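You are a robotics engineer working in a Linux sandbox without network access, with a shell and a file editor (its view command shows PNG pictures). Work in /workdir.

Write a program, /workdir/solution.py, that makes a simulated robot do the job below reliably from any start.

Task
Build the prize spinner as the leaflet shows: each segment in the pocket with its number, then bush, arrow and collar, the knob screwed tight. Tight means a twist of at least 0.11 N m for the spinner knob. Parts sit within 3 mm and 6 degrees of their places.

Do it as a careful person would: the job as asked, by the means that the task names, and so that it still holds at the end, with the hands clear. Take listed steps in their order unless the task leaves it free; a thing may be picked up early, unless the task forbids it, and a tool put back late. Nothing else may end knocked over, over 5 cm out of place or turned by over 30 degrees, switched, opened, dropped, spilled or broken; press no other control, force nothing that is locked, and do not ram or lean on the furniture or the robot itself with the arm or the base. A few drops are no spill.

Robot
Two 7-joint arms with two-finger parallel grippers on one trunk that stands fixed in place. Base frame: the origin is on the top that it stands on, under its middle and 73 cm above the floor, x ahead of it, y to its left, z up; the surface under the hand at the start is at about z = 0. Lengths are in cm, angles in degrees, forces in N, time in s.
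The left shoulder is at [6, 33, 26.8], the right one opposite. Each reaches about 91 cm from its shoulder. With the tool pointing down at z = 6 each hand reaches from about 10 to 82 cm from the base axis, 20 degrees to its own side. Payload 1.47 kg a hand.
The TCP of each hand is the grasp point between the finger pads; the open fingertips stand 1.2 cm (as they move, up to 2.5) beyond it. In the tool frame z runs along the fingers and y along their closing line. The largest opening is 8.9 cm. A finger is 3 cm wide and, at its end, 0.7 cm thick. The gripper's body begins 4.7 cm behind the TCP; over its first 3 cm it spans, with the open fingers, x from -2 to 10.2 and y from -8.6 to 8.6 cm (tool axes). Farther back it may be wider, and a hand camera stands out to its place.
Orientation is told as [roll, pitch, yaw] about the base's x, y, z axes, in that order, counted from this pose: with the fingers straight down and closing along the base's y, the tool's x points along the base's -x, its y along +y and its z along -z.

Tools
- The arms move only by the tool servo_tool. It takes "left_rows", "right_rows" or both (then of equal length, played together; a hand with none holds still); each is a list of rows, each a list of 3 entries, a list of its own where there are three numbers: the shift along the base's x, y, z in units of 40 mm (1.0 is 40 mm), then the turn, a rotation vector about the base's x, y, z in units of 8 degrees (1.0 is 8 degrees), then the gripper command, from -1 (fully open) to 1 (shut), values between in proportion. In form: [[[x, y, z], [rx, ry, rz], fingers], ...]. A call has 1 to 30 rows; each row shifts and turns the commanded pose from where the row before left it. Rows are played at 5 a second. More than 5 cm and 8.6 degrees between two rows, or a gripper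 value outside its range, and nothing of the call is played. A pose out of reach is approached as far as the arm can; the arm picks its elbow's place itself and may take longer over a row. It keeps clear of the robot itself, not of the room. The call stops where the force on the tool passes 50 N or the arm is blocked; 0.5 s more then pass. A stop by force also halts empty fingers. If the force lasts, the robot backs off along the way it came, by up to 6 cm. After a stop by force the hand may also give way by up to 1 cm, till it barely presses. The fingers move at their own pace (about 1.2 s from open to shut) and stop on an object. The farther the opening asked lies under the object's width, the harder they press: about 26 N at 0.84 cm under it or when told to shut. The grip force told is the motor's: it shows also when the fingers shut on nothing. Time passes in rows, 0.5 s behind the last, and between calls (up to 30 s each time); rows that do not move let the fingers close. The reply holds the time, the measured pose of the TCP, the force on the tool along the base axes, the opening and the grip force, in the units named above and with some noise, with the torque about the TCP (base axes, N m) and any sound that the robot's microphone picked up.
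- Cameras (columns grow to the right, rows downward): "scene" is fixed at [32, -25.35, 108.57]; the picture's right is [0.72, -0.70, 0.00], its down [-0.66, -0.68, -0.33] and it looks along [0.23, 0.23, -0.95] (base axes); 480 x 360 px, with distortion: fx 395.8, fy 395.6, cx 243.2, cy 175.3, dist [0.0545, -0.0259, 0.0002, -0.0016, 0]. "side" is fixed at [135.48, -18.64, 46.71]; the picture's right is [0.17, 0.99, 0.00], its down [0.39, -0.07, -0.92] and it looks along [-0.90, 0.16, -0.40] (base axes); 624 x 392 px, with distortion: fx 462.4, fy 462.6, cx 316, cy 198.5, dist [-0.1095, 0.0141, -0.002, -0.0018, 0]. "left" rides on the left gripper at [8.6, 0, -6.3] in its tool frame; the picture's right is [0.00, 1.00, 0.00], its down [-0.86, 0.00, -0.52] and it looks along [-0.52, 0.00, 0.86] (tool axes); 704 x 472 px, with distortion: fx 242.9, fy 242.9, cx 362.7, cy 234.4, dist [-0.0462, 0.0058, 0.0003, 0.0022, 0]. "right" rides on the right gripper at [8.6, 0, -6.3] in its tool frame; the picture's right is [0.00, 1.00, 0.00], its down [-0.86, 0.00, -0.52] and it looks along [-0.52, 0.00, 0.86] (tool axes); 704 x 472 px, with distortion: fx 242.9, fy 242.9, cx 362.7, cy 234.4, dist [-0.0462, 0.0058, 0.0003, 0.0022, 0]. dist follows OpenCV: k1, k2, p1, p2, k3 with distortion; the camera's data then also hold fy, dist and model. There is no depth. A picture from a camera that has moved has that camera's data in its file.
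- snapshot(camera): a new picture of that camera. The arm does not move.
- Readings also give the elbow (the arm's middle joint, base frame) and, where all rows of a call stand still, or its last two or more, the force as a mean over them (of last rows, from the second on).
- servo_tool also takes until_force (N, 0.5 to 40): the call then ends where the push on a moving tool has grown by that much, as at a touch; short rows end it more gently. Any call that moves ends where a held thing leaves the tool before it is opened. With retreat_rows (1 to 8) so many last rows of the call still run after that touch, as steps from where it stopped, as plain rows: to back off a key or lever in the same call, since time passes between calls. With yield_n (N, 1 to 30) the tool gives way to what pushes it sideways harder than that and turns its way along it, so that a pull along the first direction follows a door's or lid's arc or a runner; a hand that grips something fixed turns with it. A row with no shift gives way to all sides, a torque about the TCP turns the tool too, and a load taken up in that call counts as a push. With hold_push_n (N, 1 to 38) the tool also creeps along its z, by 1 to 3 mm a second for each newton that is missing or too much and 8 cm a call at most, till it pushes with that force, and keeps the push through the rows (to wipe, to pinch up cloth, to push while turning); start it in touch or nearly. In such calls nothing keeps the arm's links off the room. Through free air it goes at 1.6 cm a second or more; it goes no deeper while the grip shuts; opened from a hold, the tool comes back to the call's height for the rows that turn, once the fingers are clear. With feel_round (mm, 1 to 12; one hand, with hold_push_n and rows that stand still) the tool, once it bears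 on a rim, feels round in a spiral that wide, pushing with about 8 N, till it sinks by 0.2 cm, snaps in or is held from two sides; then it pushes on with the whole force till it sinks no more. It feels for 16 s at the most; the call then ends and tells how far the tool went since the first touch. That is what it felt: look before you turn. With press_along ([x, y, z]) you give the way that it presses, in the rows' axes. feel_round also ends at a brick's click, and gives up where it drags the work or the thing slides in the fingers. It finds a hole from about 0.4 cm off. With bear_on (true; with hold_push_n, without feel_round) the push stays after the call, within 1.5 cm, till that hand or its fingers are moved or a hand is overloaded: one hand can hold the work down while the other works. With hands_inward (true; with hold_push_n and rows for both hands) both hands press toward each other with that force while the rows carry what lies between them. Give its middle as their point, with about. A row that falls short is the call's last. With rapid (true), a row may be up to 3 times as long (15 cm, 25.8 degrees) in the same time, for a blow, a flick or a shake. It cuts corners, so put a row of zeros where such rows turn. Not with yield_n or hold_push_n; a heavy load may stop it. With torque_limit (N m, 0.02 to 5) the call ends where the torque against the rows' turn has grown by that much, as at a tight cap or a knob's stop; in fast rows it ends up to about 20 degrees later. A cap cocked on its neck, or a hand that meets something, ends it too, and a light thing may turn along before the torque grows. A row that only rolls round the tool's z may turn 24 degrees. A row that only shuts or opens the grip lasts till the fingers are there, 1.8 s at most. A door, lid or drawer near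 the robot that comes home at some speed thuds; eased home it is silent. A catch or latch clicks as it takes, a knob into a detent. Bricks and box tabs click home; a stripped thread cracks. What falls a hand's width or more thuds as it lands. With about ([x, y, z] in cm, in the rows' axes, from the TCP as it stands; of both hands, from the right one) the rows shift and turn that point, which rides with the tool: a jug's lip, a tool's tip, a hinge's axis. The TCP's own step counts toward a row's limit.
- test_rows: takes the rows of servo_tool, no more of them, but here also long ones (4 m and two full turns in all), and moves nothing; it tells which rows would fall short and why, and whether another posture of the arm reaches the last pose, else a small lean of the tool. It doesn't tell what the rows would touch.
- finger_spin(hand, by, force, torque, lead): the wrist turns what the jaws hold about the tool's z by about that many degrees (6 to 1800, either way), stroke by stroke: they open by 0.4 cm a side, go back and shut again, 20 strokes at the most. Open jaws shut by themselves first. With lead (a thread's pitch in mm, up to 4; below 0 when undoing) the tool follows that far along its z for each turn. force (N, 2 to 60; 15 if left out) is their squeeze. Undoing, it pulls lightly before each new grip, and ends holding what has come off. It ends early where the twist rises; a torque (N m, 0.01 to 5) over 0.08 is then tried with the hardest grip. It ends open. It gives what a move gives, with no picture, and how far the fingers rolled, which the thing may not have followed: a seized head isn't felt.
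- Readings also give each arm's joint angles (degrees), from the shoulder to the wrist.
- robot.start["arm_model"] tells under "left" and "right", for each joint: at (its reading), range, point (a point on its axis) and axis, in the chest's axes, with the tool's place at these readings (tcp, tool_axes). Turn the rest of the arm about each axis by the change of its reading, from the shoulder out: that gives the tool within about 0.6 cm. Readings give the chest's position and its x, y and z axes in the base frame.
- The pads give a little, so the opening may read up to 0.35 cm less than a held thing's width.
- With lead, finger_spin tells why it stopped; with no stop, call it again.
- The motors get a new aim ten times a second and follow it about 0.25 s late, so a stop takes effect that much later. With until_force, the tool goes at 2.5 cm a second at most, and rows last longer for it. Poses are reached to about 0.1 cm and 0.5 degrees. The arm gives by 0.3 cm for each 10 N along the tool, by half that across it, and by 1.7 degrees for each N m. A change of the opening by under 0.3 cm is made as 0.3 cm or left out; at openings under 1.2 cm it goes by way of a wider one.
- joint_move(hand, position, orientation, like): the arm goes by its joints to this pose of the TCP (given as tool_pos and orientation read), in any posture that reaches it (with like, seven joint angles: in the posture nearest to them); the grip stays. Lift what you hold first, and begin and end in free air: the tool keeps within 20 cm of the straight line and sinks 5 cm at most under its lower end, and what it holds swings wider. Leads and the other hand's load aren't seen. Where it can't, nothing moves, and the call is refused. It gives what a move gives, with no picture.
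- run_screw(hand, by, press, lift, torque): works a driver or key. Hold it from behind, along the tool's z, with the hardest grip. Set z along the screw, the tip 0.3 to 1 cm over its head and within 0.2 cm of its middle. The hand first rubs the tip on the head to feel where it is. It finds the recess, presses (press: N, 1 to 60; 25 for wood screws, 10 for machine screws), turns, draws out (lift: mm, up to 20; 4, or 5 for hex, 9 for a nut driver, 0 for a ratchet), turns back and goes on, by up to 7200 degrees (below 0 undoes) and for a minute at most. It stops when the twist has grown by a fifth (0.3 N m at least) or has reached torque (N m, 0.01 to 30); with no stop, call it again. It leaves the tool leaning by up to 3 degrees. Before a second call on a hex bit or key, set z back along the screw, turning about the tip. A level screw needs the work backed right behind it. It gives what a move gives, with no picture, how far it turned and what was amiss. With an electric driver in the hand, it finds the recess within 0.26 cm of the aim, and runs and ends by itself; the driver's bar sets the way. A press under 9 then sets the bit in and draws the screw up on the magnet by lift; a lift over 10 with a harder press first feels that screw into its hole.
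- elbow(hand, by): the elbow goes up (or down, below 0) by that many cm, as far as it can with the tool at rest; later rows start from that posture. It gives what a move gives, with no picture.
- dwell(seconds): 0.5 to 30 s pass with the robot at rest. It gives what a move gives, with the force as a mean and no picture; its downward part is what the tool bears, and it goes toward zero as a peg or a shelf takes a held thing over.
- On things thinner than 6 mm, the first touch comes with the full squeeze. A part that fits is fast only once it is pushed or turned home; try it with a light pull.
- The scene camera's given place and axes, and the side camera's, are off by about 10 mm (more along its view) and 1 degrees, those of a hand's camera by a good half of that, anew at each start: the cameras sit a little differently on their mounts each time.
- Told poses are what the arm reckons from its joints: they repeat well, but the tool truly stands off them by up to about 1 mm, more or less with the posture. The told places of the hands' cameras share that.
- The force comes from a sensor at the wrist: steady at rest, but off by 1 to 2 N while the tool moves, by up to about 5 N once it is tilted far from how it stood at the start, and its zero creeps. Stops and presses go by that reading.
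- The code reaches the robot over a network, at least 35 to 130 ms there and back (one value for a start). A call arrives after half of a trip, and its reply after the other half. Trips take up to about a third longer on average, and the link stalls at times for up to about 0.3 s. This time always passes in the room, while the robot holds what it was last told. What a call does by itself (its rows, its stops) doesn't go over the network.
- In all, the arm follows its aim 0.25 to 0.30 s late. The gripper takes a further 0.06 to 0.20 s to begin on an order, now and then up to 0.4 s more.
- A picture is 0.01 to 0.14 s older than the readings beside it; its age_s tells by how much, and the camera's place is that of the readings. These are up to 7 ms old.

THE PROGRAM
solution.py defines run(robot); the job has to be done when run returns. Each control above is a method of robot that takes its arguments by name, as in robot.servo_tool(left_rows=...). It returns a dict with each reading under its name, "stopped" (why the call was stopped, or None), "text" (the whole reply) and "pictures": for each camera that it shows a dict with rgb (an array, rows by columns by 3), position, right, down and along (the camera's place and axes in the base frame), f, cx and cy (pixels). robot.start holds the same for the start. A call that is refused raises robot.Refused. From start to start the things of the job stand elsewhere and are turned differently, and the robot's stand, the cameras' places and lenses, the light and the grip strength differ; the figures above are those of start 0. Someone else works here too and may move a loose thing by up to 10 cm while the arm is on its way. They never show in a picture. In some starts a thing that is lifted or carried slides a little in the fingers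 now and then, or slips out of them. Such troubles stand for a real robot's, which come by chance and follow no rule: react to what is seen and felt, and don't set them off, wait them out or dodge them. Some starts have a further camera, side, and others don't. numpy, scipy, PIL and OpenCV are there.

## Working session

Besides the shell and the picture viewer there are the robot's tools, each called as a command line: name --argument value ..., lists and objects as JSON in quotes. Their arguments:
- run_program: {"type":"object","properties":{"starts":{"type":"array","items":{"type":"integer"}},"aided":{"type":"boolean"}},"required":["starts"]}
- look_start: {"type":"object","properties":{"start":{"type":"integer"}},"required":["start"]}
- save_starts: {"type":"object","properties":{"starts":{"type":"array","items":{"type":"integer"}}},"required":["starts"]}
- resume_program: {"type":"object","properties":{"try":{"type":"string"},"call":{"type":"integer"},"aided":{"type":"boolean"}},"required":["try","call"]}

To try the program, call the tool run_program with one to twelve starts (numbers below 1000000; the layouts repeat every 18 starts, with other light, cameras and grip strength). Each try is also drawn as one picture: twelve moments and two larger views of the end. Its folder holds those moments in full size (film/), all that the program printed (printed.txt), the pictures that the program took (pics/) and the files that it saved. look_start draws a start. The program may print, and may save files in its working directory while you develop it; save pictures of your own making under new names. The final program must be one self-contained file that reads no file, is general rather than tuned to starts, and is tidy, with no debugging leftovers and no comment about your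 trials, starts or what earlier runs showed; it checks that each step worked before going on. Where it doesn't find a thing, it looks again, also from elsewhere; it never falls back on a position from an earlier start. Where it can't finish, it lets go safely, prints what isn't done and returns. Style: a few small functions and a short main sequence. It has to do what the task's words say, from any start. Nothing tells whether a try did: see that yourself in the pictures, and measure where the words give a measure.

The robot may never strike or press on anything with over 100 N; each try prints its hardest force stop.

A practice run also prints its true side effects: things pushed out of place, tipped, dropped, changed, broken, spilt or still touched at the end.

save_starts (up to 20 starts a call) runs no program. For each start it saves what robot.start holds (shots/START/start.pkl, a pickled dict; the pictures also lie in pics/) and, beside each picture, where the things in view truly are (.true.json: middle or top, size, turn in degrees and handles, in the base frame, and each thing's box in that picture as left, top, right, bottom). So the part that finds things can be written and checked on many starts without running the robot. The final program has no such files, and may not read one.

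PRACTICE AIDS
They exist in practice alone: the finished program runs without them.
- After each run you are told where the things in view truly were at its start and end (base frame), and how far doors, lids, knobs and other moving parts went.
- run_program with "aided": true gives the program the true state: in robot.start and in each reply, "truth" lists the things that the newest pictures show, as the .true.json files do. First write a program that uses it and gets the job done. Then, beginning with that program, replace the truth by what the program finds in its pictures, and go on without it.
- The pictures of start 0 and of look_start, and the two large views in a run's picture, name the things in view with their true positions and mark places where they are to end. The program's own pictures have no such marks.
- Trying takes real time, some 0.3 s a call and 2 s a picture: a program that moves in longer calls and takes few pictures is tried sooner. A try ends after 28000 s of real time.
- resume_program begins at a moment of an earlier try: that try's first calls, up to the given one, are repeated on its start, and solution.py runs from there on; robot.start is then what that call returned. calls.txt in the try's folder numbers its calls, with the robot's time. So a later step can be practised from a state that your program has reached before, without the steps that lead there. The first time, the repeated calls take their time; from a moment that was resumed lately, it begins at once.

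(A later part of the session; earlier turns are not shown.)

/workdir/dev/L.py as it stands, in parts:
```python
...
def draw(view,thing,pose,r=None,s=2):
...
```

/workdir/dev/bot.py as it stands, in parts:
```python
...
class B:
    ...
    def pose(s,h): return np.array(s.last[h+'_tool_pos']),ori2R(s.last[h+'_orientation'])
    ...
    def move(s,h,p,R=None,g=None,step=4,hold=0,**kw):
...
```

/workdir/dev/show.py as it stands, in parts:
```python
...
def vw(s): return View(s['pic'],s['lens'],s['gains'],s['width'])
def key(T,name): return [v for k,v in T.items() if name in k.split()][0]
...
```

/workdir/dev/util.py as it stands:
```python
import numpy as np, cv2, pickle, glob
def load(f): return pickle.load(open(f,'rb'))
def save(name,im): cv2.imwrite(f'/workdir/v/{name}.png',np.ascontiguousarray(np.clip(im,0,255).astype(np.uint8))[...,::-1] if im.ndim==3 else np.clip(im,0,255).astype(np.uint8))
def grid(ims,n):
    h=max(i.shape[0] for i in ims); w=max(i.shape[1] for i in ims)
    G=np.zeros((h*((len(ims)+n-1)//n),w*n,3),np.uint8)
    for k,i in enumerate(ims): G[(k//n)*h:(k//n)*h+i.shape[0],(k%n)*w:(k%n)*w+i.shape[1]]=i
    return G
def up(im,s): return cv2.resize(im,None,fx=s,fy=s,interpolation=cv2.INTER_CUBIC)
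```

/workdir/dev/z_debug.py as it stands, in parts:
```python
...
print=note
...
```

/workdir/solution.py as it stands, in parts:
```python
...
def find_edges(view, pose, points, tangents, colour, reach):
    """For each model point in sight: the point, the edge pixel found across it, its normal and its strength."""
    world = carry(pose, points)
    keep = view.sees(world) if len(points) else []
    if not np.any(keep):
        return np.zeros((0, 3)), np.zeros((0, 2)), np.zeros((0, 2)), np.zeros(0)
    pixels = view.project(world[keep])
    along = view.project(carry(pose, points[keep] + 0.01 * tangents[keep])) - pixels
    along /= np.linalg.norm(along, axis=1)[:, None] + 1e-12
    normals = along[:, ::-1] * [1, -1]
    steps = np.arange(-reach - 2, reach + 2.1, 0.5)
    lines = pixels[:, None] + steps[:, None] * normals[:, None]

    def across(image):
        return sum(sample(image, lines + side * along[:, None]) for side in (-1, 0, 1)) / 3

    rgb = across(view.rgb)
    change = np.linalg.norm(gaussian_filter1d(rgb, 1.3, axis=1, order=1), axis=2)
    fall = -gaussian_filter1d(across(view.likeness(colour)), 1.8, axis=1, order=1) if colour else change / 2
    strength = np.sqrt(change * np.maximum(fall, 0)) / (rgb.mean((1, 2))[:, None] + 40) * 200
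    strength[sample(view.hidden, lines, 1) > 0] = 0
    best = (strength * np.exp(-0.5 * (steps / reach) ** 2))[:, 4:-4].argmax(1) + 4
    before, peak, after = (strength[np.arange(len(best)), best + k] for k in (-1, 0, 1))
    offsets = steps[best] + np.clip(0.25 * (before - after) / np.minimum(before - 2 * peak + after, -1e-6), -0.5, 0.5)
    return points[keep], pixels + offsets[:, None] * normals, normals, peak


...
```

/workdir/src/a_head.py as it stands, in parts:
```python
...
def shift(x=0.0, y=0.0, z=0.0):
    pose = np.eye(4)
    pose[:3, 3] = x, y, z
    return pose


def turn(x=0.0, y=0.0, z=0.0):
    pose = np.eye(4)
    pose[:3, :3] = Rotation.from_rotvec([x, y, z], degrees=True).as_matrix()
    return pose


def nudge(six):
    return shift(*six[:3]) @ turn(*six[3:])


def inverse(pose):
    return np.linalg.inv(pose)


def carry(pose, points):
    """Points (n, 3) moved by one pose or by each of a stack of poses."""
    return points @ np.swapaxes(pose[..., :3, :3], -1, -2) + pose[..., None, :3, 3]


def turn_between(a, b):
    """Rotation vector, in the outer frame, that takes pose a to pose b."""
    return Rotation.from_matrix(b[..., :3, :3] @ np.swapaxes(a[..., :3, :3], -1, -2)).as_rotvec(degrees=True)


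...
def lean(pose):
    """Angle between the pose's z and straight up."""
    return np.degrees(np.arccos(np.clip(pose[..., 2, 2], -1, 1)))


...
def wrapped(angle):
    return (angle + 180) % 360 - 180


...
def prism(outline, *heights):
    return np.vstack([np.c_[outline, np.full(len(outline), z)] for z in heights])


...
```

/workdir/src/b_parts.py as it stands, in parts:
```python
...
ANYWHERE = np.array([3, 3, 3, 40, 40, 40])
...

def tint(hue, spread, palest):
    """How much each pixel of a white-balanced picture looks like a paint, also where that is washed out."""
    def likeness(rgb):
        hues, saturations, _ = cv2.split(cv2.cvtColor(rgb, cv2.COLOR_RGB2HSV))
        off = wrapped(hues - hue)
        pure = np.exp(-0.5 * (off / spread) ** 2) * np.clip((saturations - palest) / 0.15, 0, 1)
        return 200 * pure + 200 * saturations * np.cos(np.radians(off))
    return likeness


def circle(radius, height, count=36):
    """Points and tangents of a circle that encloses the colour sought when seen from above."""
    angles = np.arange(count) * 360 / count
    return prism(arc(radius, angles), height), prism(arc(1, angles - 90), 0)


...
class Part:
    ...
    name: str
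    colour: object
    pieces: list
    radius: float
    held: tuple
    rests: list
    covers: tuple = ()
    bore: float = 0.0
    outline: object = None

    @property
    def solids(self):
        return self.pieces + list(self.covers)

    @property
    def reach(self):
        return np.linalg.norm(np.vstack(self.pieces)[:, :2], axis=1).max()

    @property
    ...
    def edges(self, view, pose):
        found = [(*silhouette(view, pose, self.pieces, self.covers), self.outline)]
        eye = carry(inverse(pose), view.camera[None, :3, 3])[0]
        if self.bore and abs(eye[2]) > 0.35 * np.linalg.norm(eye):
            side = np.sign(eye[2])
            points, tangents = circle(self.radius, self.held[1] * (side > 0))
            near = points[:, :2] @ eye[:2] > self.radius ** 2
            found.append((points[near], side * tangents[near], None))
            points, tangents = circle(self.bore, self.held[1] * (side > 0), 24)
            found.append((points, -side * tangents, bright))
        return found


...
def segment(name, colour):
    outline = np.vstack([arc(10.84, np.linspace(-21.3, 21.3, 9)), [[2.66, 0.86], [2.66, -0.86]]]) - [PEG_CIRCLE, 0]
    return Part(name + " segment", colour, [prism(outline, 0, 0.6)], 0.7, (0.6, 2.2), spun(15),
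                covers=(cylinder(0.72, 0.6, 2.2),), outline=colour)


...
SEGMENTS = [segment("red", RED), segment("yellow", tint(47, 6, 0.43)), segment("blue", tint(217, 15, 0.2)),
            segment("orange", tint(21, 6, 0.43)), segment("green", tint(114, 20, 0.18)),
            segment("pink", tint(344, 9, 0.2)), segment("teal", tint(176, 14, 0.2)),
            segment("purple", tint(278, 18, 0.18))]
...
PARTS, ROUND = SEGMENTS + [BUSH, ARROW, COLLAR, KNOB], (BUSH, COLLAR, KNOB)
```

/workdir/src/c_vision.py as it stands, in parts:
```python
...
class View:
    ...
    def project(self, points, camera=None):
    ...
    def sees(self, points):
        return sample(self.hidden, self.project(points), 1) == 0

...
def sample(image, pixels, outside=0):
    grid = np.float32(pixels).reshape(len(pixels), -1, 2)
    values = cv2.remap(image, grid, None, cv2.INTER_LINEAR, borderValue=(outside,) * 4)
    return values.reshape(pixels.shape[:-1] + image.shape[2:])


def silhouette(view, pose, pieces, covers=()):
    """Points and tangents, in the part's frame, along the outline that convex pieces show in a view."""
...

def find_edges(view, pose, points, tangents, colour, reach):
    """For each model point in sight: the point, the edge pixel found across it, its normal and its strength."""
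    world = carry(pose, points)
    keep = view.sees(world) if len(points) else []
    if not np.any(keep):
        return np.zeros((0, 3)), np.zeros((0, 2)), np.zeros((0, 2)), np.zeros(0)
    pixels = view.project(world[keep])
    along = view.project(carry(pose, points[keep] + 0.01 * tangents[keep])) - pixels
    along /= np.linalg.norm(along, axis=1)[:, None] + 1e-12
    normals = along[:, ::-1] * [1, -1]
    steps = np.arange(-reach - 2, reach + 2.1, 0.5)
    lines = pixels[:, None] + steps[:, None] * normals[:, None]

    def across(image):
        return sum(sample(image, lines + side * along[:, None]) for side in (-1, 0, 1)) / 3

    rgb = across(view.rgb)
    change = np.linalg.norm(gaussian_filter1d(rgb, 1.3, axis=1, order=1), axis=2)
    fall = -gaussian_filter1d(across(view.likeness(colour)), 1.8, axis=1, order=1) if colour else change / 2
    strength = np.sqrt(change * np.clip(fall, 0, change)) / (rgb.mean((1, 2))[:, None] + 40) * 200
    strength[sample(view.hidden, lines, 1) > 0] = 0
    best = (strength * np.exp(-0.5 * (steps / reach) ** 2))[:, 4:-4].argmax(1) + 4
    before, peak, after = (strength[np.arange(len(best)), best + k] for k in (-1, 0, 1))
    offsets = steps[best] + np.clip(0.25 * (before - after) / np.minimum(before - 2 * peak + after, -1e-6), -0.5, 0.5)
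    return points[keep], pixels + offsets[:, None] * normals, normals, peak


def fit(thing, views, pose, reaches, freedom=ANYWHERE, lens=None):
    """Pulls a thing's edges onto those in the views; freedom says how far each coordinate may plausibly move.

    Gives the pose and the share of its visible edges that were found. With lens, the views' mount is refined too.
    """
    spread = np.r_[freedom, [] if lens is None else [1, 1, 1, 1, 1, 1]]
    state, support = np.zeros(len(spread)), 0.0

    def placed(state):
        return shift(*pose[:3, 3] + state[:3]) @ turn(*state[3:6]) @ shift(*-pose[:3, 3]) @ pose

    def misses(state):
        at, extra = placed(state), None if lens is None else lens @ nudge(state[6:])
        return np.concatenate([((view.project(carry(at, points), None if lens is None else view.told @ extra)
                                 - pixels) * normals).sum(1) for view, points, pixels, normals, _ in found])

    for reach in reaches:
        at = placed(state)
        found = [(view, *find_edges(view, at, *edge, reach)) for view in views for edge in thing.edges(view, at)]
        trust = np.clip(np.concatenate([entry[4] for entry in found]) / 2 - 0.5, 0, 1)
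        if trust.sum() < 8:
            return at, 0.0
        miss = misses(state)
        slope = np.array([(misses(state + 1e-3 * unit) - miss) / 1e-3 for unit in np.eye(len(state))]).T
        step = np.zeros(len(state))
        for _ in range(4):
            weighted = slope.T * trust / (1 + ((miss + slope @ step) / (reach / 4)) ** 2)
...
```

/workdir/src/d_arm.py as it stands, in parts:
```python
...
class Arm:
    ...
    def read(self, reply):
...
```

View /workdir/start0/pics/000_side.png

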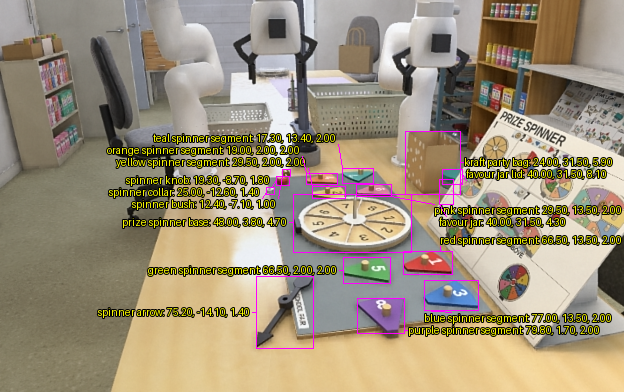

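```bash
cd /workdir && cat dev/t14.py dev/t13.py dev/show.py dev/L.py dev/t9.py; ls runs shots; nproc; free -g
```

```text
# in-hand consistency benchmark: pick picture vs hover pictures
exec(open('/workdir/dev/show.py').read().split("if __name__")[0])
import re,os
def cases(runs):
    out=[]
    for run in runs:
        S=shots(run); cur=None
        for line in open(f'/workdir/runs/{run}/log.txt'):
            m=re.match(r'\[\d+s #\d+ p(\d+)\] (\S+) (.*)',line)
            if not m: continue
            k,w,rest=int(m[1])-1,m[2],m[3]
            if w=='plan': name=rest.split()[0]; tilt=int(re.search(r'tilt (\d+)',rest)[1])
            if w=='picked': cur=dict(run=run,name=name,tilt=tilt,pick=S[k],k=k,hover=[]); out.append(cur)
            if w=='align' and len(cur['hover'])<2: cur['hover'].append(S[k])
    return [c for c in out if c['hover'] and key(c['pick']['truth'],c['name'])['tilt']<2 and c['name'] in 'red yellow blue orange green pink teal purple' and key(c['pick']['truth'],c['name'])['centre'][2]<2.1]
if os.path.exists('/tmp/cases.pkl'): C=load('/tmp/cases.pkl')
else: C=cases(['012_start0','012_start1','012_start11','012_start15']); pickle.dump(C,open('/tmp/cases.pkl','wb'))
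def bench(verbose=False):
    E=[]
    for c in C:
        P=[p for p in PARTS if p.name.startswith(c['name'])][0]; v=vw(c['pick']); t=key(c['pick']['truth'],c['name'])
        p0=shift(*t['centre'][:2],.88)@turn(z=t['yaw']+90)@shift(-.2)
        p,s=fit(P,[v],p0,(10,8,5,3,2,2),np.array([.3,.3,.03,.3,.3,6])); hold=inverse(v.tool)@p
        for h in c['hover'][:1]:
            w=vw(h); q,s2=fit(P,[w],w.tool@hold,(8,5,3,2,2),np.array([.3,.3,.1,2,2,6])); d=(inverse(w.tool@hold)@q)
            E.append([*d[:3,3],*turn_between(np.eye(4),d),s,s2])
            if verbose and np.abs(d[:2,3]).max()>.06: print(c['run'],c['k'],c['name'],c['tilt'],np.array(E[-1]))
    E=np.array(E); print(len(E),'rms',np.sqrt((E[:,:6]**2).mean(0))*[10,10,10,1,1,1],'max',np.abs(E[:,:6]).max(0),'sup',E[:,6:].mean(0),E[:,6:].min(0))
bench(True)
exec(open('/workdir/dev/show.py').read().split("if __name__")[0])
run,name=sys.argv[1:3]; S=shots(run); P=[p for p in PARTS if p.name.startswith(name)][0]; ims=[]
for k in sys.argv[3:]:
    s=S[int(k)]; v=vw(s); t=key(s['truth'],name)
    p0=shift(*t['centre'])@turn(z=t['yaw']+(90 if P in SEGMENTS else 0))@shift(*-P.middle)@shift(*([-.2,0,-.8] if P in SEGMENTS else [-1.2,0,0] if P is ARROW else [0,0,0]))
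    p,sup=fit(P,[v],p0,(8,5,3,2,2),np.array([.3,.3,.1,2,2,6])); print(k,t['centre'],t['yaw'],t['tilt'],sup,p[:3,3]-p0[:3,3],turn_between(p0,p))
    a=draw(v,P,p,r=110,s=3); ims.append(a)
    c=v.project(p[:3,3]+p[:3,2]).astype(int); L=np.pad(v.likeness(P.colour),110)[c[1]:c[1]+220,c[0]:c[0]+220]; ims.append(np.dstack([up(L,3)]*3).clip(0,255))
save('a',grid(ims,2))
exec(open('/workdir/dev/L.py').read().split('CAL=load')[0])
def shots(run):
    S=load(glob.glob(f'/workdir/runs/{run}/shots.pkl')[0])
    for s in S: s['pic']['rgb']=cv2.imdecode(s['pic']['rgb'],1)
    return S
def vw(s): return View(s['pic'],s['lens'],s['gains'],s['width'])
def key(T,name): return [v for k,v in T.items() if name in k.split()][0]
if __name__=='__main__' and len(sys.argv)>2:
    S=shots(sys.argv[1]); ims=[]
    for k in sys.argv[2:]:
        im=S[int(k)]['pic']['rgb'].copy(); cv2.putText(im,k,(4,20),0,.7,(255,0,0),2); ims.append(im)
    save('a',grid(ims,2))
import sys,time,glob; sys.path.insert(0,'/workdir/dev')
from util import *
import numpy as np
exec(''.join(open(f).read() for f in sorted(glob.glob('/workdir/src/[a-d]*.py'))))
np.set_printoptions(precision=2,suppress=True,linewidth=170)
FILES=sorted(glob.glob('/workdir/runs/00[56]*/data.pkl'))
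def draw(view,thing,pose,r=None,s=2):
    im=up(np.clip(view.rgb,0,255).astype(np.uint8),s)
    for P,T,_ in thing.edges(view,pose):
        if len(P):
            W=carry(pose,P)
            for u,ok in zip(view.project(W),view.sees(W)): 
                x,y=((u+0.5)*s-0.5).round().astype(int)
                if 0<=x<im.shape[1] and 0<=y<im.shape[0]: im[y:y+1+(s>2),x:x+1+(s>2)]=(0,255,0) if ok else (255,0,255)
    if r:
        c=(view.project(pose[:3,3]+pose[:3,2])*s).astype(int); im=np.pad(im,((r*s,r*s),(r*s,r*s),(0,0))); c=np.clip(c,0,[704*s,472*s]); im=im[c[1]:c[1]+2*r*s,c[0]:c[0]+2*r*s]
    return im
CAL=load('/workdir/dev/cal.pkl')
def key(T,name): return [v for k,v in T.items() if name in k.split()][0]
def crop(view,X,r=70,s=3):
    im=up(np.clip(view.rgb,0,255).astype(np.uint8),s); c=(view.project(np.array(X,float))*s).astype(int)
    im=np.pad(im,((r*s,r*s),(r*s,r*s),(0,0))); c=np.clip(c,0,[704*s,472*s]); return im[c[1]:c[1]+2*r*s,c[0]:c[0]+2*r*s]
GAIN=load('/workdir/dev/gain.pkl')
def mk(f,d): return View(d['pic'],CAL[f,d['side']][0],GAIN[f,d['side']],d['width'])
def tagof(P): return P.name.split()[0]
def tpos(P,t):
    c=np.array(t['centre'],float)
    if P is ARROW: c[:2]-=arc(1,t['yaw'])[0]
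    return c
exec(open('/workdir/dev/L.py').read())
for f in FILES:
  D=load(f); V=[mk(f,d) for d in D if d['tag']=='survey']; T=D[-1]['truth']; out=[]; t0=time.time()
  for P in PARTS:
    def allowed(pl):
        ok=(pl[...,1]<23)&(np.hypot(pl[...,0]-48,pl[...,1]-4.3)>12.6)&(np.hypot(pl[...,0],pl[...,1])>7)
        if P not in SEGMENTS:
            for S in SEGMENTS: 
                t=key(T,tagof(S)); q=carry(inverse(shift(*t['centre'])@turn(z=t['yaw']+90)),pl); 
                ok&=~((np.abs(q[...,0])<4.3)&(np.abs(q[...,1])<(q[...,0]+7.2)*.414))
        return ok
    C=candidates(P,V,(48,0),(46,27),1.4,allowed,6); t=tpos(P,key(T,tagof(P)))
    e=[np.linalg.norm(c[0][:2,3]+(c[0][:3,:3]@P.middle)[:2]-t[:2]) for c in C]; k=int(np.argmin(e))
    out.append(f"{tagof(P)[:3]}:{k}/{e[k]:.1f}"+(f"/{wrapped(heading(C[k][0])-key(T,tagof(P))['yaw']-(90 if P in SEGMENTS else 0)):.0f}" if P in SEGMENTS or P is ARROW else ''))
  print(f.split('/')[-2][4:],' '.join(out),round(time.time()-t0,1))
runs:
002_start0
003_start0
004_start0
005_start0
005_start3
006_start19
006_start22
006_start23
006_start27
006_start29
006_start30
006_start31
006_start32
006_start33
006_start35
007_start3
008_start3
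009_start3
010_start3
011_start3
012_start0
012_start1
012_start11
012_start15

shots:
0
1
10
11
12
13
14
15
16
17
2
3
4
5
6
7
8
9
2
               total        used        free      shared  buff/cache   available
Mem:               3           0           3           0           0           3
Swap:              0           0           0
```

```bash
cd /workdir && git init -q 2>/dev/null; cat > .gitignore <<E
runs/
shots/
v/
start0/
*.pkl
E
python3 - <<'E'
import re
p='src/b_parts.py'; s=open(p).read()
a=s.index('def tint('); b=s.index('def circle(')
s=s[:a]+'''def tint(hue, spread, palest):
    """How much each pixel of a white-balanced picture looks like a paint."""
    def likeness(rgb):
        hues, saturations, _ = cv2.split(cv2.cvtColor(cv2.blur(rgb, (2, 2)), cv2.COLOR_RGB2HSV))
        return 255 * np.exp(-0.5 * (wrapped(hues - hue) / spread) ** 2) * np.clip((saturations - palest) / 0.15, 0, 1)
    return likeness


'''+s[b:]
open(p,'w').write(s)
p='src/c_vision.py'; s=open(p).read()
s=s.replace("np.sqrt(change * np.clip(fall, 0, change))","np.sqrt(change * np.maximum(fall, 0))")
open(p,'w').write(s)
E
git add -A >/dev/null; git commit -qm "baseline" ; python3 dev/t14.py
```

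```text
012_start0 27 yellow 0 [-0.04 -0.07  0.03  0.6   0.65 -0.    0.9   0.93]
012_start0 36 blue 10 [ 0.07  0.12 -0.14 -0.75  0.01  0.12  0.98  0.9 ]
012_start0 47 orange 0 [ 0.08 -0.03 -0.01 -0.86 -0.23  0.41  0.93  0.92]
012_start0 76 teal 20 [-0.05 -0.08 -0.06 -0.73  0.39  0.31  0.93  0.87]
012_start1 27 yellow 0 [-0.05 -0.1   0.05  0.6   0.83  0.    0.87  0.89]
012_start1 37 blue 10 [ 0.09  0.11 -0.14 -0.72  0.48  0.01  0.93  0.91]
012_start1 48 orange 0 [ 0.07 -0.02  0.01 -0.12 -0.11  0.02  0.98  0.95]
012_start1 93 teal 0 [ 0.15  0.22 -0.08 -0.28  1.11  0.48  0.97  0.8 ]
012_start1 142 teal 0 [ 0.15 -0.25 -0.1   0.21  0.9  -0.44  0.96  0.82]
012_start11 35 blue 10 [-0.07  0.02 -0.48  0.46  5.22 -0.71  0.91  0.94]
012_start11 45 orange 0 [-0.08  0.02  0.04 -0.32  0.04 -0.1   0.92  0.94]
012_start11 77 teal 0 [ 0.14 -0.23 -0.08  0.1   1.03 -0.42  0.93  0.79]
012_start15 28 yellow 0 [ 0.06  0.01  0.   -0.3  -0.05  0.08  0.93  0.87]
012_start15 40 blue 10 [ 0.08  0.13 -0.1  -1.01  0.58  0.    0.99  0.83]
012_start15 83 teal 30 [ 0.04  0.1  -0.05 -0.2  -0.05 -0.15  0.76  0.86]
33 rms [0.63 0.88 1.04 0.54 1.14 0.47] max [0.15 0.25 0.48 1.01 5.22 1.62] sup [0.93 0.91] [0.76 0.79]bash: git: command not found
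bash: git: command not found
```

```bash
cd /workdir && rm .gitignore; mkdir -p bak && cp -r src bak/src_a && cat > dev/t15.py <<'E'
exec(open('/workdir/dev/t14.py').read().split('def bench')[0])
ims=[]
sel=[c for c in C if (c['run'][4:],c['k']) in [('start1',93),('start1',37),('start1',27),('start11',35)]]
for c in sel:
    P=[p for p in PARTS if p.name.startswith(c['name'])][0]; v=vw(c['pick']); t=key(c['pick']['truth'],c['name'])
    p0=shift(*t['centre'][:2],.88)@turn(z=t['yaw']+90)@shift(-.2)
    p,s=fit(P,[v],p0,(10,8,5,3,2,2),np.array([.3,.3,.03,.3,.3,6])); hold=inverse(v.tool)@p
    w=vw(c['hover'][0])
    ims+=[draw(v,P,p,r=110,s=3)[90:570],draw(w,P,w.tool@hold,r=110,s=3)[90:570]]
save('a',grid(ims[:4],2)); save('b',grid(ims[4:],2))
E
python3 dev/t15.py
```

```text
(no output)
```

View /workdir/v/a.png

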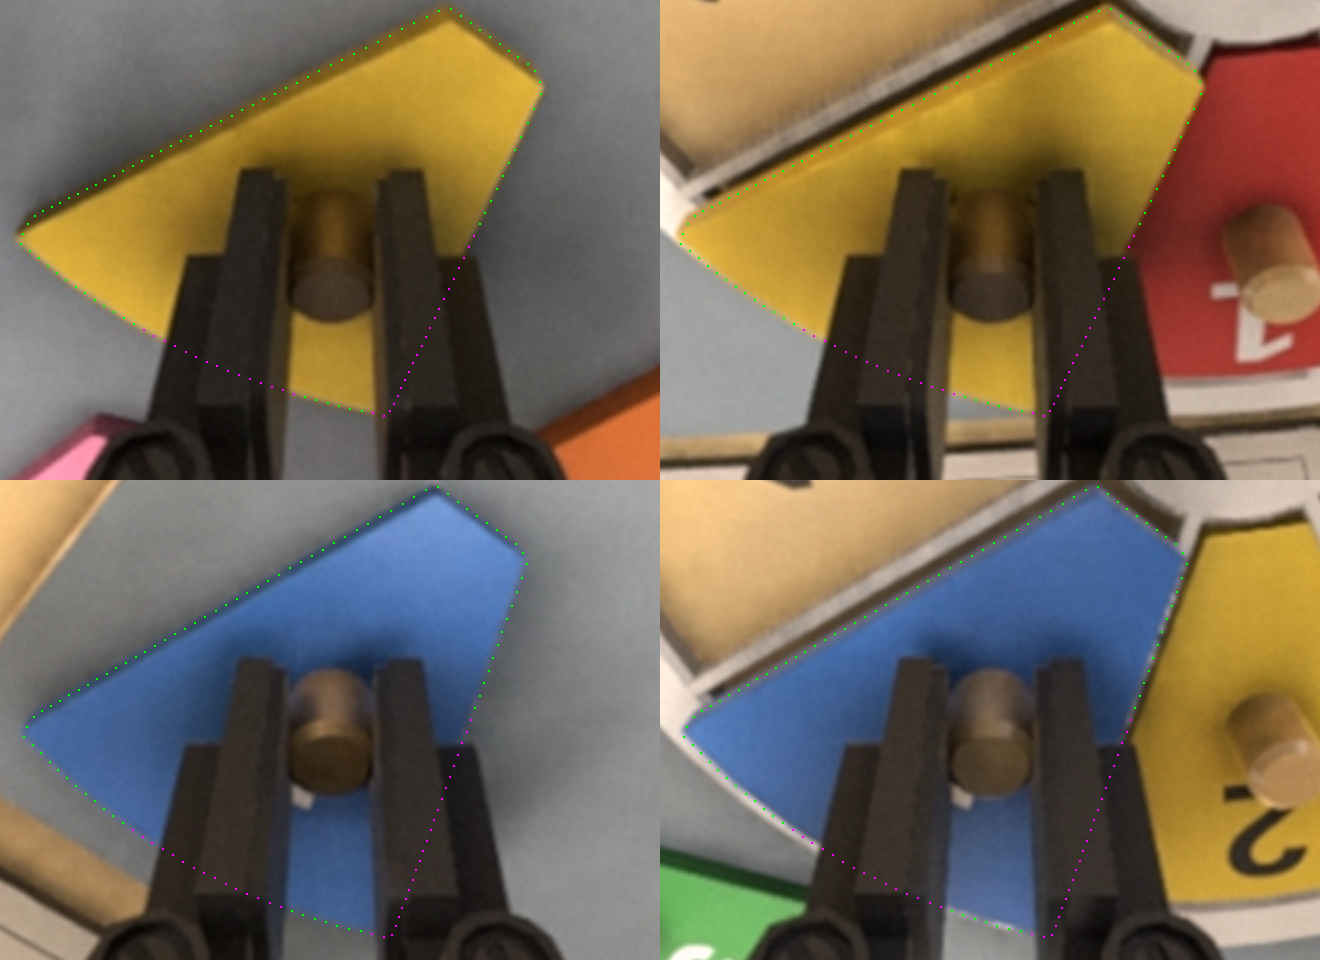

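View /workdir/v/b.png

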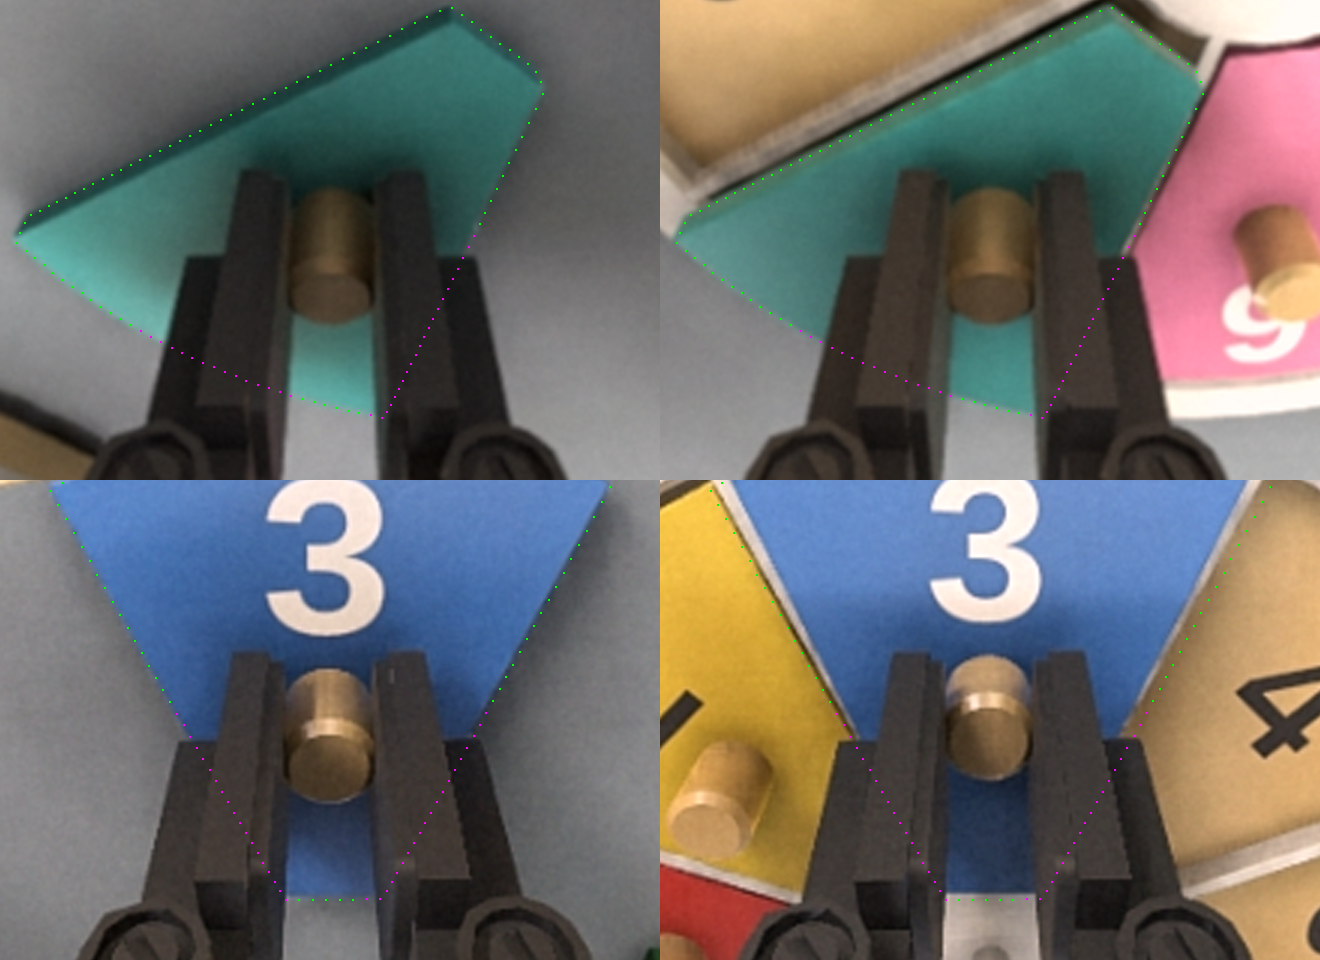

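```bash
cd /workdir && python3 - <<'E'
p='src/c_vision.py'; s=open(p).read()
a=s.index('def find_edges('); b=s.index('def fit(')
s=s[:a]+'''def edge_strength(view, lines, along, colour):
    """How sharply the picture changes, and the colour ends, at each step of some search lines."""
    def across(image):
        return sum(sample(image, lines + side * along[:, None]) for side in (-1, 0, 1)) / 3

    rgb = across(view.rgb)
    change = np.linalg.norm(gaussian_filter1d(rgb, 1.3, axis=1, order=1), axis=2)
    fall = -gaussian_filter1d(across(view.likeness(colour)), 1.8, axis=1, order=1) if colour else change / 2
    strength = np.sqrt(change * np.maximum(fall, FLOOR * change)) / (rgb.mean((1, 2))[:, None] + 40) * 200
    return np.where(sample(view.hidden, lines, 1) > 0, 0, strength)

FLOOR, MIX = 0, 0.3
def find_edges(view, pose, reach, points, tangents, colour, top=None):
    """For each model point in sight: the point, the edge pixel found across it, its normal and its strength.

    Where the points lie at the foot of a wall, the wall's top may be what shows instead.
    """
    world = carry(pose, points)
    keep = view.sees(world) if len(points) else []
    if not np.any(keep):
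        return np.zeros((0, 3)), np.zeros((0, 2)), np.zeros((0, 2)), np.zeros(0)
    points, pixels = points[keep], view.project(world[keep])
    along = view.project(carry(pose, points + 0.01 * tangents[keep])) - pixels
    along /= np.linalg.norm(along, axis=1)[:, None] + 1e-12
    normals = along[:, ::-1] * [1, -1]
    steps = np.arange(-reach - 2, reach + 2.1, 0.5)
    lines = steps[:, None] * normals[:, None]
    strength = edge_strength(view, pixels[:, None] + lines, along, colour)
    if top:
        upper = edge_strength(view, view.project(carry(pose, prism(points[:, :2], top)))[:, None] + lines, along, colour)
        strength = np.maximum(strength, upper) + MIX * np.minimum(strength, upper)
    best = (strength * np.exp(-0.5 * (steps / reach) ** 2))[:, 4:-4].argmax(1) + 4
    before, peak, after = (strength[np.arange(len(best)), best + k] for k in (-1, 0, 1))
    offsets = steps[best] + np.clip(0.25 * (before - after) / np.minimum(before - 2 * peak + after, -1e-6), -0.5, 0.5)
    return points, pixels + offsets[:, None] * normals, normals, peak


'''+s[b:]
s=s.replace("find_edges(view, at, *edge, reach)","find_edges(view, at, reach, *edge)")
open(p,'w').write(s)
p='src/b_parts.py'; s=open(p).read()
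s=s.replace("found = [(*silhouette(view, pose, self.pieces, self.covers), self.outline)]","found = [(*silhouette(view, pose, self.pieces, self.covers), self.outline, self.wall)]")
s=s.replace("    outline: object = None\n","    outline: object = None\n    wall: float = 0.0\n")
s=s.replace("outline=colour)","outline=colour, wall=0.6)")
open(p,'w').write(s)
E
cat > dev/t16.py <<'E'
exec(open('/workdir/dev/t14.py').read().split('def bench')[0])
for c in C: c['v']=vw(c['pick']); c['w']=vw(c['hover'][0])
def bench(verbose=False):
    E=[];F=[];G=[]; rng=np.random.default_rng(0)
    for c in C:
        if (c['run'][4:],c['k'])==('start11',35): continue
        P=[p for p in PARTS if p.name.startswith(c['name'])][0]; v=c['v']; w=c['w']; t=key(c['pick']['truth'],c['name'])
        p0=shift(*t['centre'][:2],.88)@turn(z=t['yaw']+90)@shift(-.2)
        p,s=fit(P,[v],p0,(8,5,3,2,2),np.array([.3,.3,.03,1,1,6])); hold=inverse(v.tool)@p; G.append([hold[1,3],np.degrees(hold[1,2]),p[2,3],lean(p)])
        q,s2=fit(P,[w],w.tool@hold,(8,5,3,2,2),np.array([.3,.3,.1,2,2,6])); d=(inverse(w.tool@hold)@q)
        E.append([*d[:3,3],*turn_between(np.eye(4),d),s,s2])
        if verbose and np.abs(d[:2,3]).max()>.06: print(c['run'],c['k'],c['name'],c['tilt'],np.array(E[-1]))
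        for _ in range(2):
            h=shift(rng.uniform(-.3,.3),0,-rng.uniform(0,.5)+1.7)@turn(y=rng.uniform(-6,6))@shift(z=-1.7)@hold
            q,s2=fit(P,[w],w.tool@h,(14,8,5,3,2,2),np.array([.3,.3,.3,4,4,6])); d=(inverse(w.tool@hold)@q); F.append([*d[:3,3],*turn_between(np.eye(4),d),s2])
    E=np.array(E);F=np.array(F); print(len(E),'rms',np.sqrt((E[:,:6]**2).mean(0))*[10,10,10,1,1,1],'max',np.abs(E[:,:6]).max(0),'sup',E[:,6:].mean(0),E[:,6:].min(0))
    print('   slip rms',np.sqrt((F[:,:6]**2).mean(0))*[10,10,10,1,1,1],'max',np.abs(F[:,:6]).max(0),'sup',F[:,6].min(),' hold y,tilt,z,lean',np.mean(G,0),np.std(G,0))
if __name__=='__main__':
  for FLOOR,MIX in (0,0),(0,.3),(0,1),(.1,.3),(.1,1),(.3,.3),(.3,1):
    print(FLOOR,MIX); bench((FLOOR,MIX)==(0,.3))
  for P in SEGMENTS: P.wall=0
  FLOOR=0; bench()
E
python3 dev/t16.py
```

```text
0 0
32 rms [0.47 0.54 0.45 0.51 0.36 0.46] max [0.1  0.21 0.11 1.11 0.76 1.7 ] sup [0.94 0.91] [0.78 0.73]
   slip rms [1.17 1.33 1.67 1.16 1.56 1.43] max [0.41 0.48 0.64 3.08 6.55 4.87] sup 0.5414655181129671  hold y,tilt,z,lean [ 0.02 -0.03  0.87  0.55] [0.04 0.44 0.01 0.27]
0 0.3
012_start0 47 orange 0 [ 0.08 -0.03 -0.   -0.98 -0.17  0.46  0.93  0.93]
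012_start0 76 teal 20 [-0.03 -0.08 -0.07 -0.87 -0.1   0.44  0.96  0.88]
012_start1 27 yellow 0 [-0.05 -0.07  0.    0.11 -0.19 -0.55  0.89  0.89]
012_start1 37 blue 10 [-0.05 -0.08  0.06  0.35  1.33  0.2   0.95  0.89]
012_start1 48 orange 0 [ 0.07 -0.02  0.01 -0.25  0.03  0.04  0.98  0.95]
012_start11 45 orange 0 [-0.08  0.02  0.03 -0.27 -0.31  0.04  0.94  0.94]
012_start11 160 purple 0 [ 0.04  0.1  -0.05 -1.23 -0.09 -2.11  0.56  0.93]
012_start15 28 yellow 0 [ 0.1   0.01  0.03 -0.11 -0.36  0.27  0.96  0.91]
012_start15 40 blue 10 [-0.05 -0.08  0.06  0.38  1.13  0.24  0.99  0.89]
012_start15 83 teal 30 [ 0.08  0.21 -0.07  0.65 -0.02  0.02  0.8   0.88]
32 rms [0.43 0.55 0.47 0.51 0.48 0.6 ] max [0.1  0.21 0.11 1.23 1.33 2.11] sup [0.93 0.92] [0.56 0.86]
   slip rms [0.95 1.24 1.61 1.09 1.79 1.3 ] max [0.31 0.48 0.64 3.15 6.59 4.96] sup 0.5593875087912817  hold y,tilt,z,lean [ 0.02 -0.01  0.87  0.53] [0.03 0.45 0.01 0.31]
0 1
32 rms [0.45 0.65 0.49 0.47 0.56 0.49] max [0.16 0.25 0.11 1.11 1.79 1.72] sup [0.94 0.92] [0.81 0.7 ]
   slip rms [0.84 1.22 1.49 0.92 1.61 0.92] max [0.34 0.48 0.63 3.14 6.57 3.07] sup 0.7083516456414254  hold y,tilt,z,lean [0.03 0.01 0.87 0.47] [0.02 0.38 0.01 0.28]
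0.1 0.3
32 rms [0.44 0.57 0.49 0.48 0.48 0.52] max [0.11 0.21 0.11 1.3  1.28 1.74] sup [0.95 0.92] [0.8  0.77]
   slip rms [1.32 1.66 1.96 1.5  2.14 1.44] max [0.44 0.61 0.66 6.   6.72 5.19] sup 0.4991389533999539  hold y,tilt,z,lean [0.03 0.01 0.87 0.49] [0.02 0.41 0.01 0.26]
0.1 1
32 rms [0.42 0.65 0.51 0.45 0.61 0.46] max [0.16 0.26 0.11 1.05 1.81 1.81] sup [0.95 0.92] [0.8  0.72]
   slip rms [1.73 2.18 2.57 2.01 2.48 1.55] max [ 0.45  0.6   0.77 10.14  6.92  5.17] sup 0.5775309899206583  hold y,tilt,z,lean [ 0.03 -0.01  0.87  0.45] [0.02 0.37 0.01 0.25]
0.3 0.3
32 rms [0.43 0.65 0.51 0.55 0.54 0.6 ] max [0.1  0.19 0.11 1.43 1.29 1.74] sup [0.95 0.91] [0.79 0.72]
   slip rms [2.17 2.66 3.15 2.2  3.15 1.69] max [ 0.45  0.58  0.71  9.95 11.11  5.25] sup 0.5173387820866144  hold y,tilt,z,lean [ 0.03 -0.01  0.87  0.47] [0.02 0.4  0.01 0.24]
0.3 1
32 rms [0.76 1.29 0.59 0.76 0.72 0.88] max [0.19 0.32 0.11 2.12 1.85 2.79] sup [0.95 0.87] [0.79 0.5 ]
   slip rms [2.41 2.93 3.55 2.6  3.55 1.83] max [ 0.45  0.57  0.78 10.52 11.09  5.35] sup 0.4939491238021864  hold y,tilt,z,lean [ 0.02 -0.03  0.87  0.41] [0.02 0.34 0.01 0.23]
32 rms [0.59 0.92 0.63 0.55 0.51 0.46] max [0.15 0.25 0.14 1.1  1.56 1.66] sup [0.94 0.91] [0.76 0.79]
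   slip rms [1.11 1.35 1.66 1.08 1.29 0.99] max [0.33 0.39 0.48 3.26 3.77 4.82] sup 0.5756653136471953  hold y,tilt,z,lean [ 0.02 -0.11  0.87  0.61] [0.03 0.48 0.01 0.3 ]
```

```bash
cd /workdir && python3 - <<'E'
p='src/c_vision.py'; s=open(p).read()
s=s.replace('''def fit(thing, views, pose, reaches, freedom=ANYWHERE, lens=None):
    """Pulls a thing's edges onto those in the views; freedom says how far each coordinate may plausibly move.
''','''def fit(thing, views, pose, reaches, freedom=ANYWHERE, lens=None, frame=None):
    """Pulls a thing's edges onto those in the views; freedom says how far it may plausibly move in a frame's axes.
''')
s=s.replace('''    def placed(state):
        return shift(*pose[:3, 3] + state[:3]) @ turn(*state[3:6]) @ shift(*-pose[:3, 3]) @ pose
''','''    frame = shift(*pose[:3, 3]) if frame is None else frame
    local = inverse(frame) @ pose

    def placed(state):
        return frame @ nudge(state[:6]) @ local
''').replace('''np.zeros(len(spread)), 0.0

    frame''','''np.zeros(len(spread)), 0.0
    frame''')
open(p,'w').write(s)
E
cat > dev/t16.py <<'E'
exec(open('/workdir/dev/t14.py').read().split('def bench')[0])
for c in C: c['v']=vw(c['pick']); c['w']=vw(c['hover'][0])
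def pinch(P,tool,pose):
    y=inverse(pose)[:3,:3]@tool[:3,1]
    return pose@shift(z=np.mean(P.held))@turn(z=np.degrees(np.arctan2(y[1],y[0]))-90)
def bench(R,FR,verbose=False):
    E=[];F=[];G=[]; rng=np.random.default_rng(0)
    for c in C:
        if (c['run'][4:],c['k'])==('start11',35): continue
        P=[p for p in PARTS if p.name.startswith(c['name'])][0]; v=c['v']; w=c['w']; t=key(c['pick']['truth'],c['name'])
        p0=shift(*t['centre'][:2],.88)@turn(z=t['yaw']+90)@shift(-.2)
        p,s=fit(P,[v],p0,(8,5,3,2,2),np.array([.3,.3,.03,1,1,6])); hold=inverse(v.tool)@p; G.append([hold[1,3],np.degrees(hold[1,2]),p[2,3],lean(p)])
        q,s2=fit(P,[w],w.tool@hold,R,FR,frame=pinch(P,w.tool,w.tool@hold)); d=(inverse(w.tool@hold)@q)
        E.append([*d[:3,3],*turn_between(np.eye(4),d),s,s2])
        if verbose and np.abs(d[:2,3]).max()>.06: print(c['run'],c['k'],c['name'],c['tilt'],np.array(E[-1]))
        for _ in range(2):
            f=pinch(P,w.tool,w.tool@hold); h=f@shift(rng.uniform(-.3,.3),0,rng.uniform(0,.5))@turn(y=rng.uniform(-6,6))@inverse(f)@w.tool@hold
            q,s2=fit(P,[w],h,R,FR,frame=pinch(P,w.tool,h)); d=(inverse(w.tool@hold)@q); F.append([*d[:3,3],*turn_between(np.eye(4),d),s2])
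    E=np.array(E);F=np.array(F); print(len(E),'rms',np.sqrt((E[:,:6]**2).mean(0))*[10,10,10,1,1,1],'max',np.abs(E[:,:6]).max(0),'sup',E[:,6:].mean(0),E[:,6:].min(0))
    print('   slip rms',np.sqrt((F[:,:6]**2).mean(0))*[10,10,10,1,1,1],'max',np.abs(F[:,:6]).max(0),'sup',F[:,6].min(),' hold y,tilt,z,lean',np.mean(G,0),np.std(G,0))
if __name__=='__main__':
  for FLOOR,MIX in (0,0),(0,.3),(0,1):
    print(FLOOR,MIX); bench((14,8,5,3,2,2),np.array([.3,.005,.3,.05,4,4]),(FLOOR,MIX)==(0,.3))
  FLOOR,MIX=0,.3
  bench((14,8,5,3,2,2),np.array([.1,.005,.1,.05,1,1]))
  bench((20,14,10,8,5,3,2,2),np.array([.3,.005,.3,.05,4,4]))
  for P in SEGMENTS: P.wall=0
  FLOOR=0; bench((14,8,5,3,2,2),np.array([.3,.005,.3,.05,4,4]))
E
python3 dev/t16.py
```

```text
0 0
32 rms [0.61 0.42 0.45 0.49 0.69 0.69] max [0.15 0.11 0.09 1.27 1.74 1.96] sup [0.94 0.85] [0.78 0.6 ]
   slip rms [1.07 0.77 1.06 0.56 0.77 0.5 ] max [0.4  0.29 0.33 2.45 3.34 2.06] sup 0.6283328934760402  hold y,tilt,z,lean [ 0.02 -0.03  0.87  0.55] [0.04 0.44 0.01 0.27]
0 0.3
012_start0 18 red 0 [-0.14 -0.1  -0.01  1.26 -1.73  1.96  0.99  0.64]
012_start0 47 orange 0 [ 0.08  0.02  0.05 -0.18  0.49 -0.37  0.93  0.83]
012_start1 27 yellow 0 [-0.07 -0.05  0.    0.28 -0.4  -0.41  0.89  0.89]
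012_start1 37 blue 10 [-0.07 -0.05  0.01 -0.13  0.18 -0.12  0.95  0.87]
012_start11 18 red 0 [-0.34 -0.25  0.21  0.5  -0.69 -0.25  0.98  0.78]
012_start11 45 orange 0 [-0.35  0.25  0.21 -0.59 -0.8   0.45  0.94  0.75]
012_start11 160 purple 0 [ 0.1   0.07 -0.01 -0.89  1.35 -1.79  0.56  0.86]
012_start15 28 yellow 0 [ 0.08  0.02  0.03 -0.02  0.06 -0.1   0.96  0.89]
012_start15 40 blue 10 [-0.08 -0.06  0.04 -0.04  0.04 -0.03  0.99  0.91]
32 rms [0.99 0.71 0.7  0.41 0.58 0.61] max [0.35 0.25 0.21 1.26 1.73 1.96] sup [0.93 0.87] [0.56 0.64]
   slip rms [1.1  0.79 0.88 0.36 0.52 0.62] max [0.4  0.29 0.33 0.91 1.39 2.4 ] sup 0.5871617262670659  hold y,tilt,z,lean [ 0.02 -0.01  0.87  0.53] [0.03 0.45 0.01 0.31]
0 1
32 rms [1.15 0.83 0.84 0.32 0.46 0.4 ] max [0.38 0.28 0.22 0.71 0.98 1.8 ] sup [0.94 0.89] [0.81 0.75]
   slip rms [0.91 0.65 0.76 0.28 0.4  0.45] max [0.41 0.3  0.33 0.59 0.79 1.78] sup 0.5777262668708468  hold y,tilt,z,lean [0.03 0.01 0.87 0.47] [0.02 0.38 0.01 0.28]
32 rms [0.9  0.64 0.56 0.31 0.45 0.51] max [0.31 0.23 0.16 0.78 1.2  1.71] sup [0.93 0.87] [0.56 0.57]
   slip rms [1.09 0.8  1.16 1.49 2.18 0.87] max [0.39 0.28 0.41 3.17 4.28 2.38] sup 0.4484404240304286  hold y,tilt,z,lean [ 0.02 -0.01  0.87  0.53] [0.03 0.45 0.01 0.31]
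32 rms [1.37 0.89 0.91 0.42 0.64 0.62] max [0.39 0.28 0.24 1.13 1.57 1.79] sup [0.93 0.86] [0.56 0.6 ]
   slip rms [1.45 0.97 0.99 0.41 0.62 0.62] max [0.4  0.29 0.32 1.08 1.46 1.9 ] sup 0.5996897142080528  hold y,tilt,z,lean [ 0.02 -0.01  0.87  0.53] [0.03 0.45 0.01 0.31]
32 rms [1.23 0.89 1.08 0.32 0.46 0.36] max [0.38 0.27 0.3  0.72 1.01 1.64] sup [0.94 0.88] [0.76 0.77]
   slip rms [1.22 0.89 1.05 0.33 0.46 0.36] max [0.38 0.27 0.3  0.77 1.08 1.62] sup 0.7618171205300626  hold y,tilt,z,lean [ 0.02 -0.11  0.87  0.61] [0.03 0.48 0.01 0.3 ]
```

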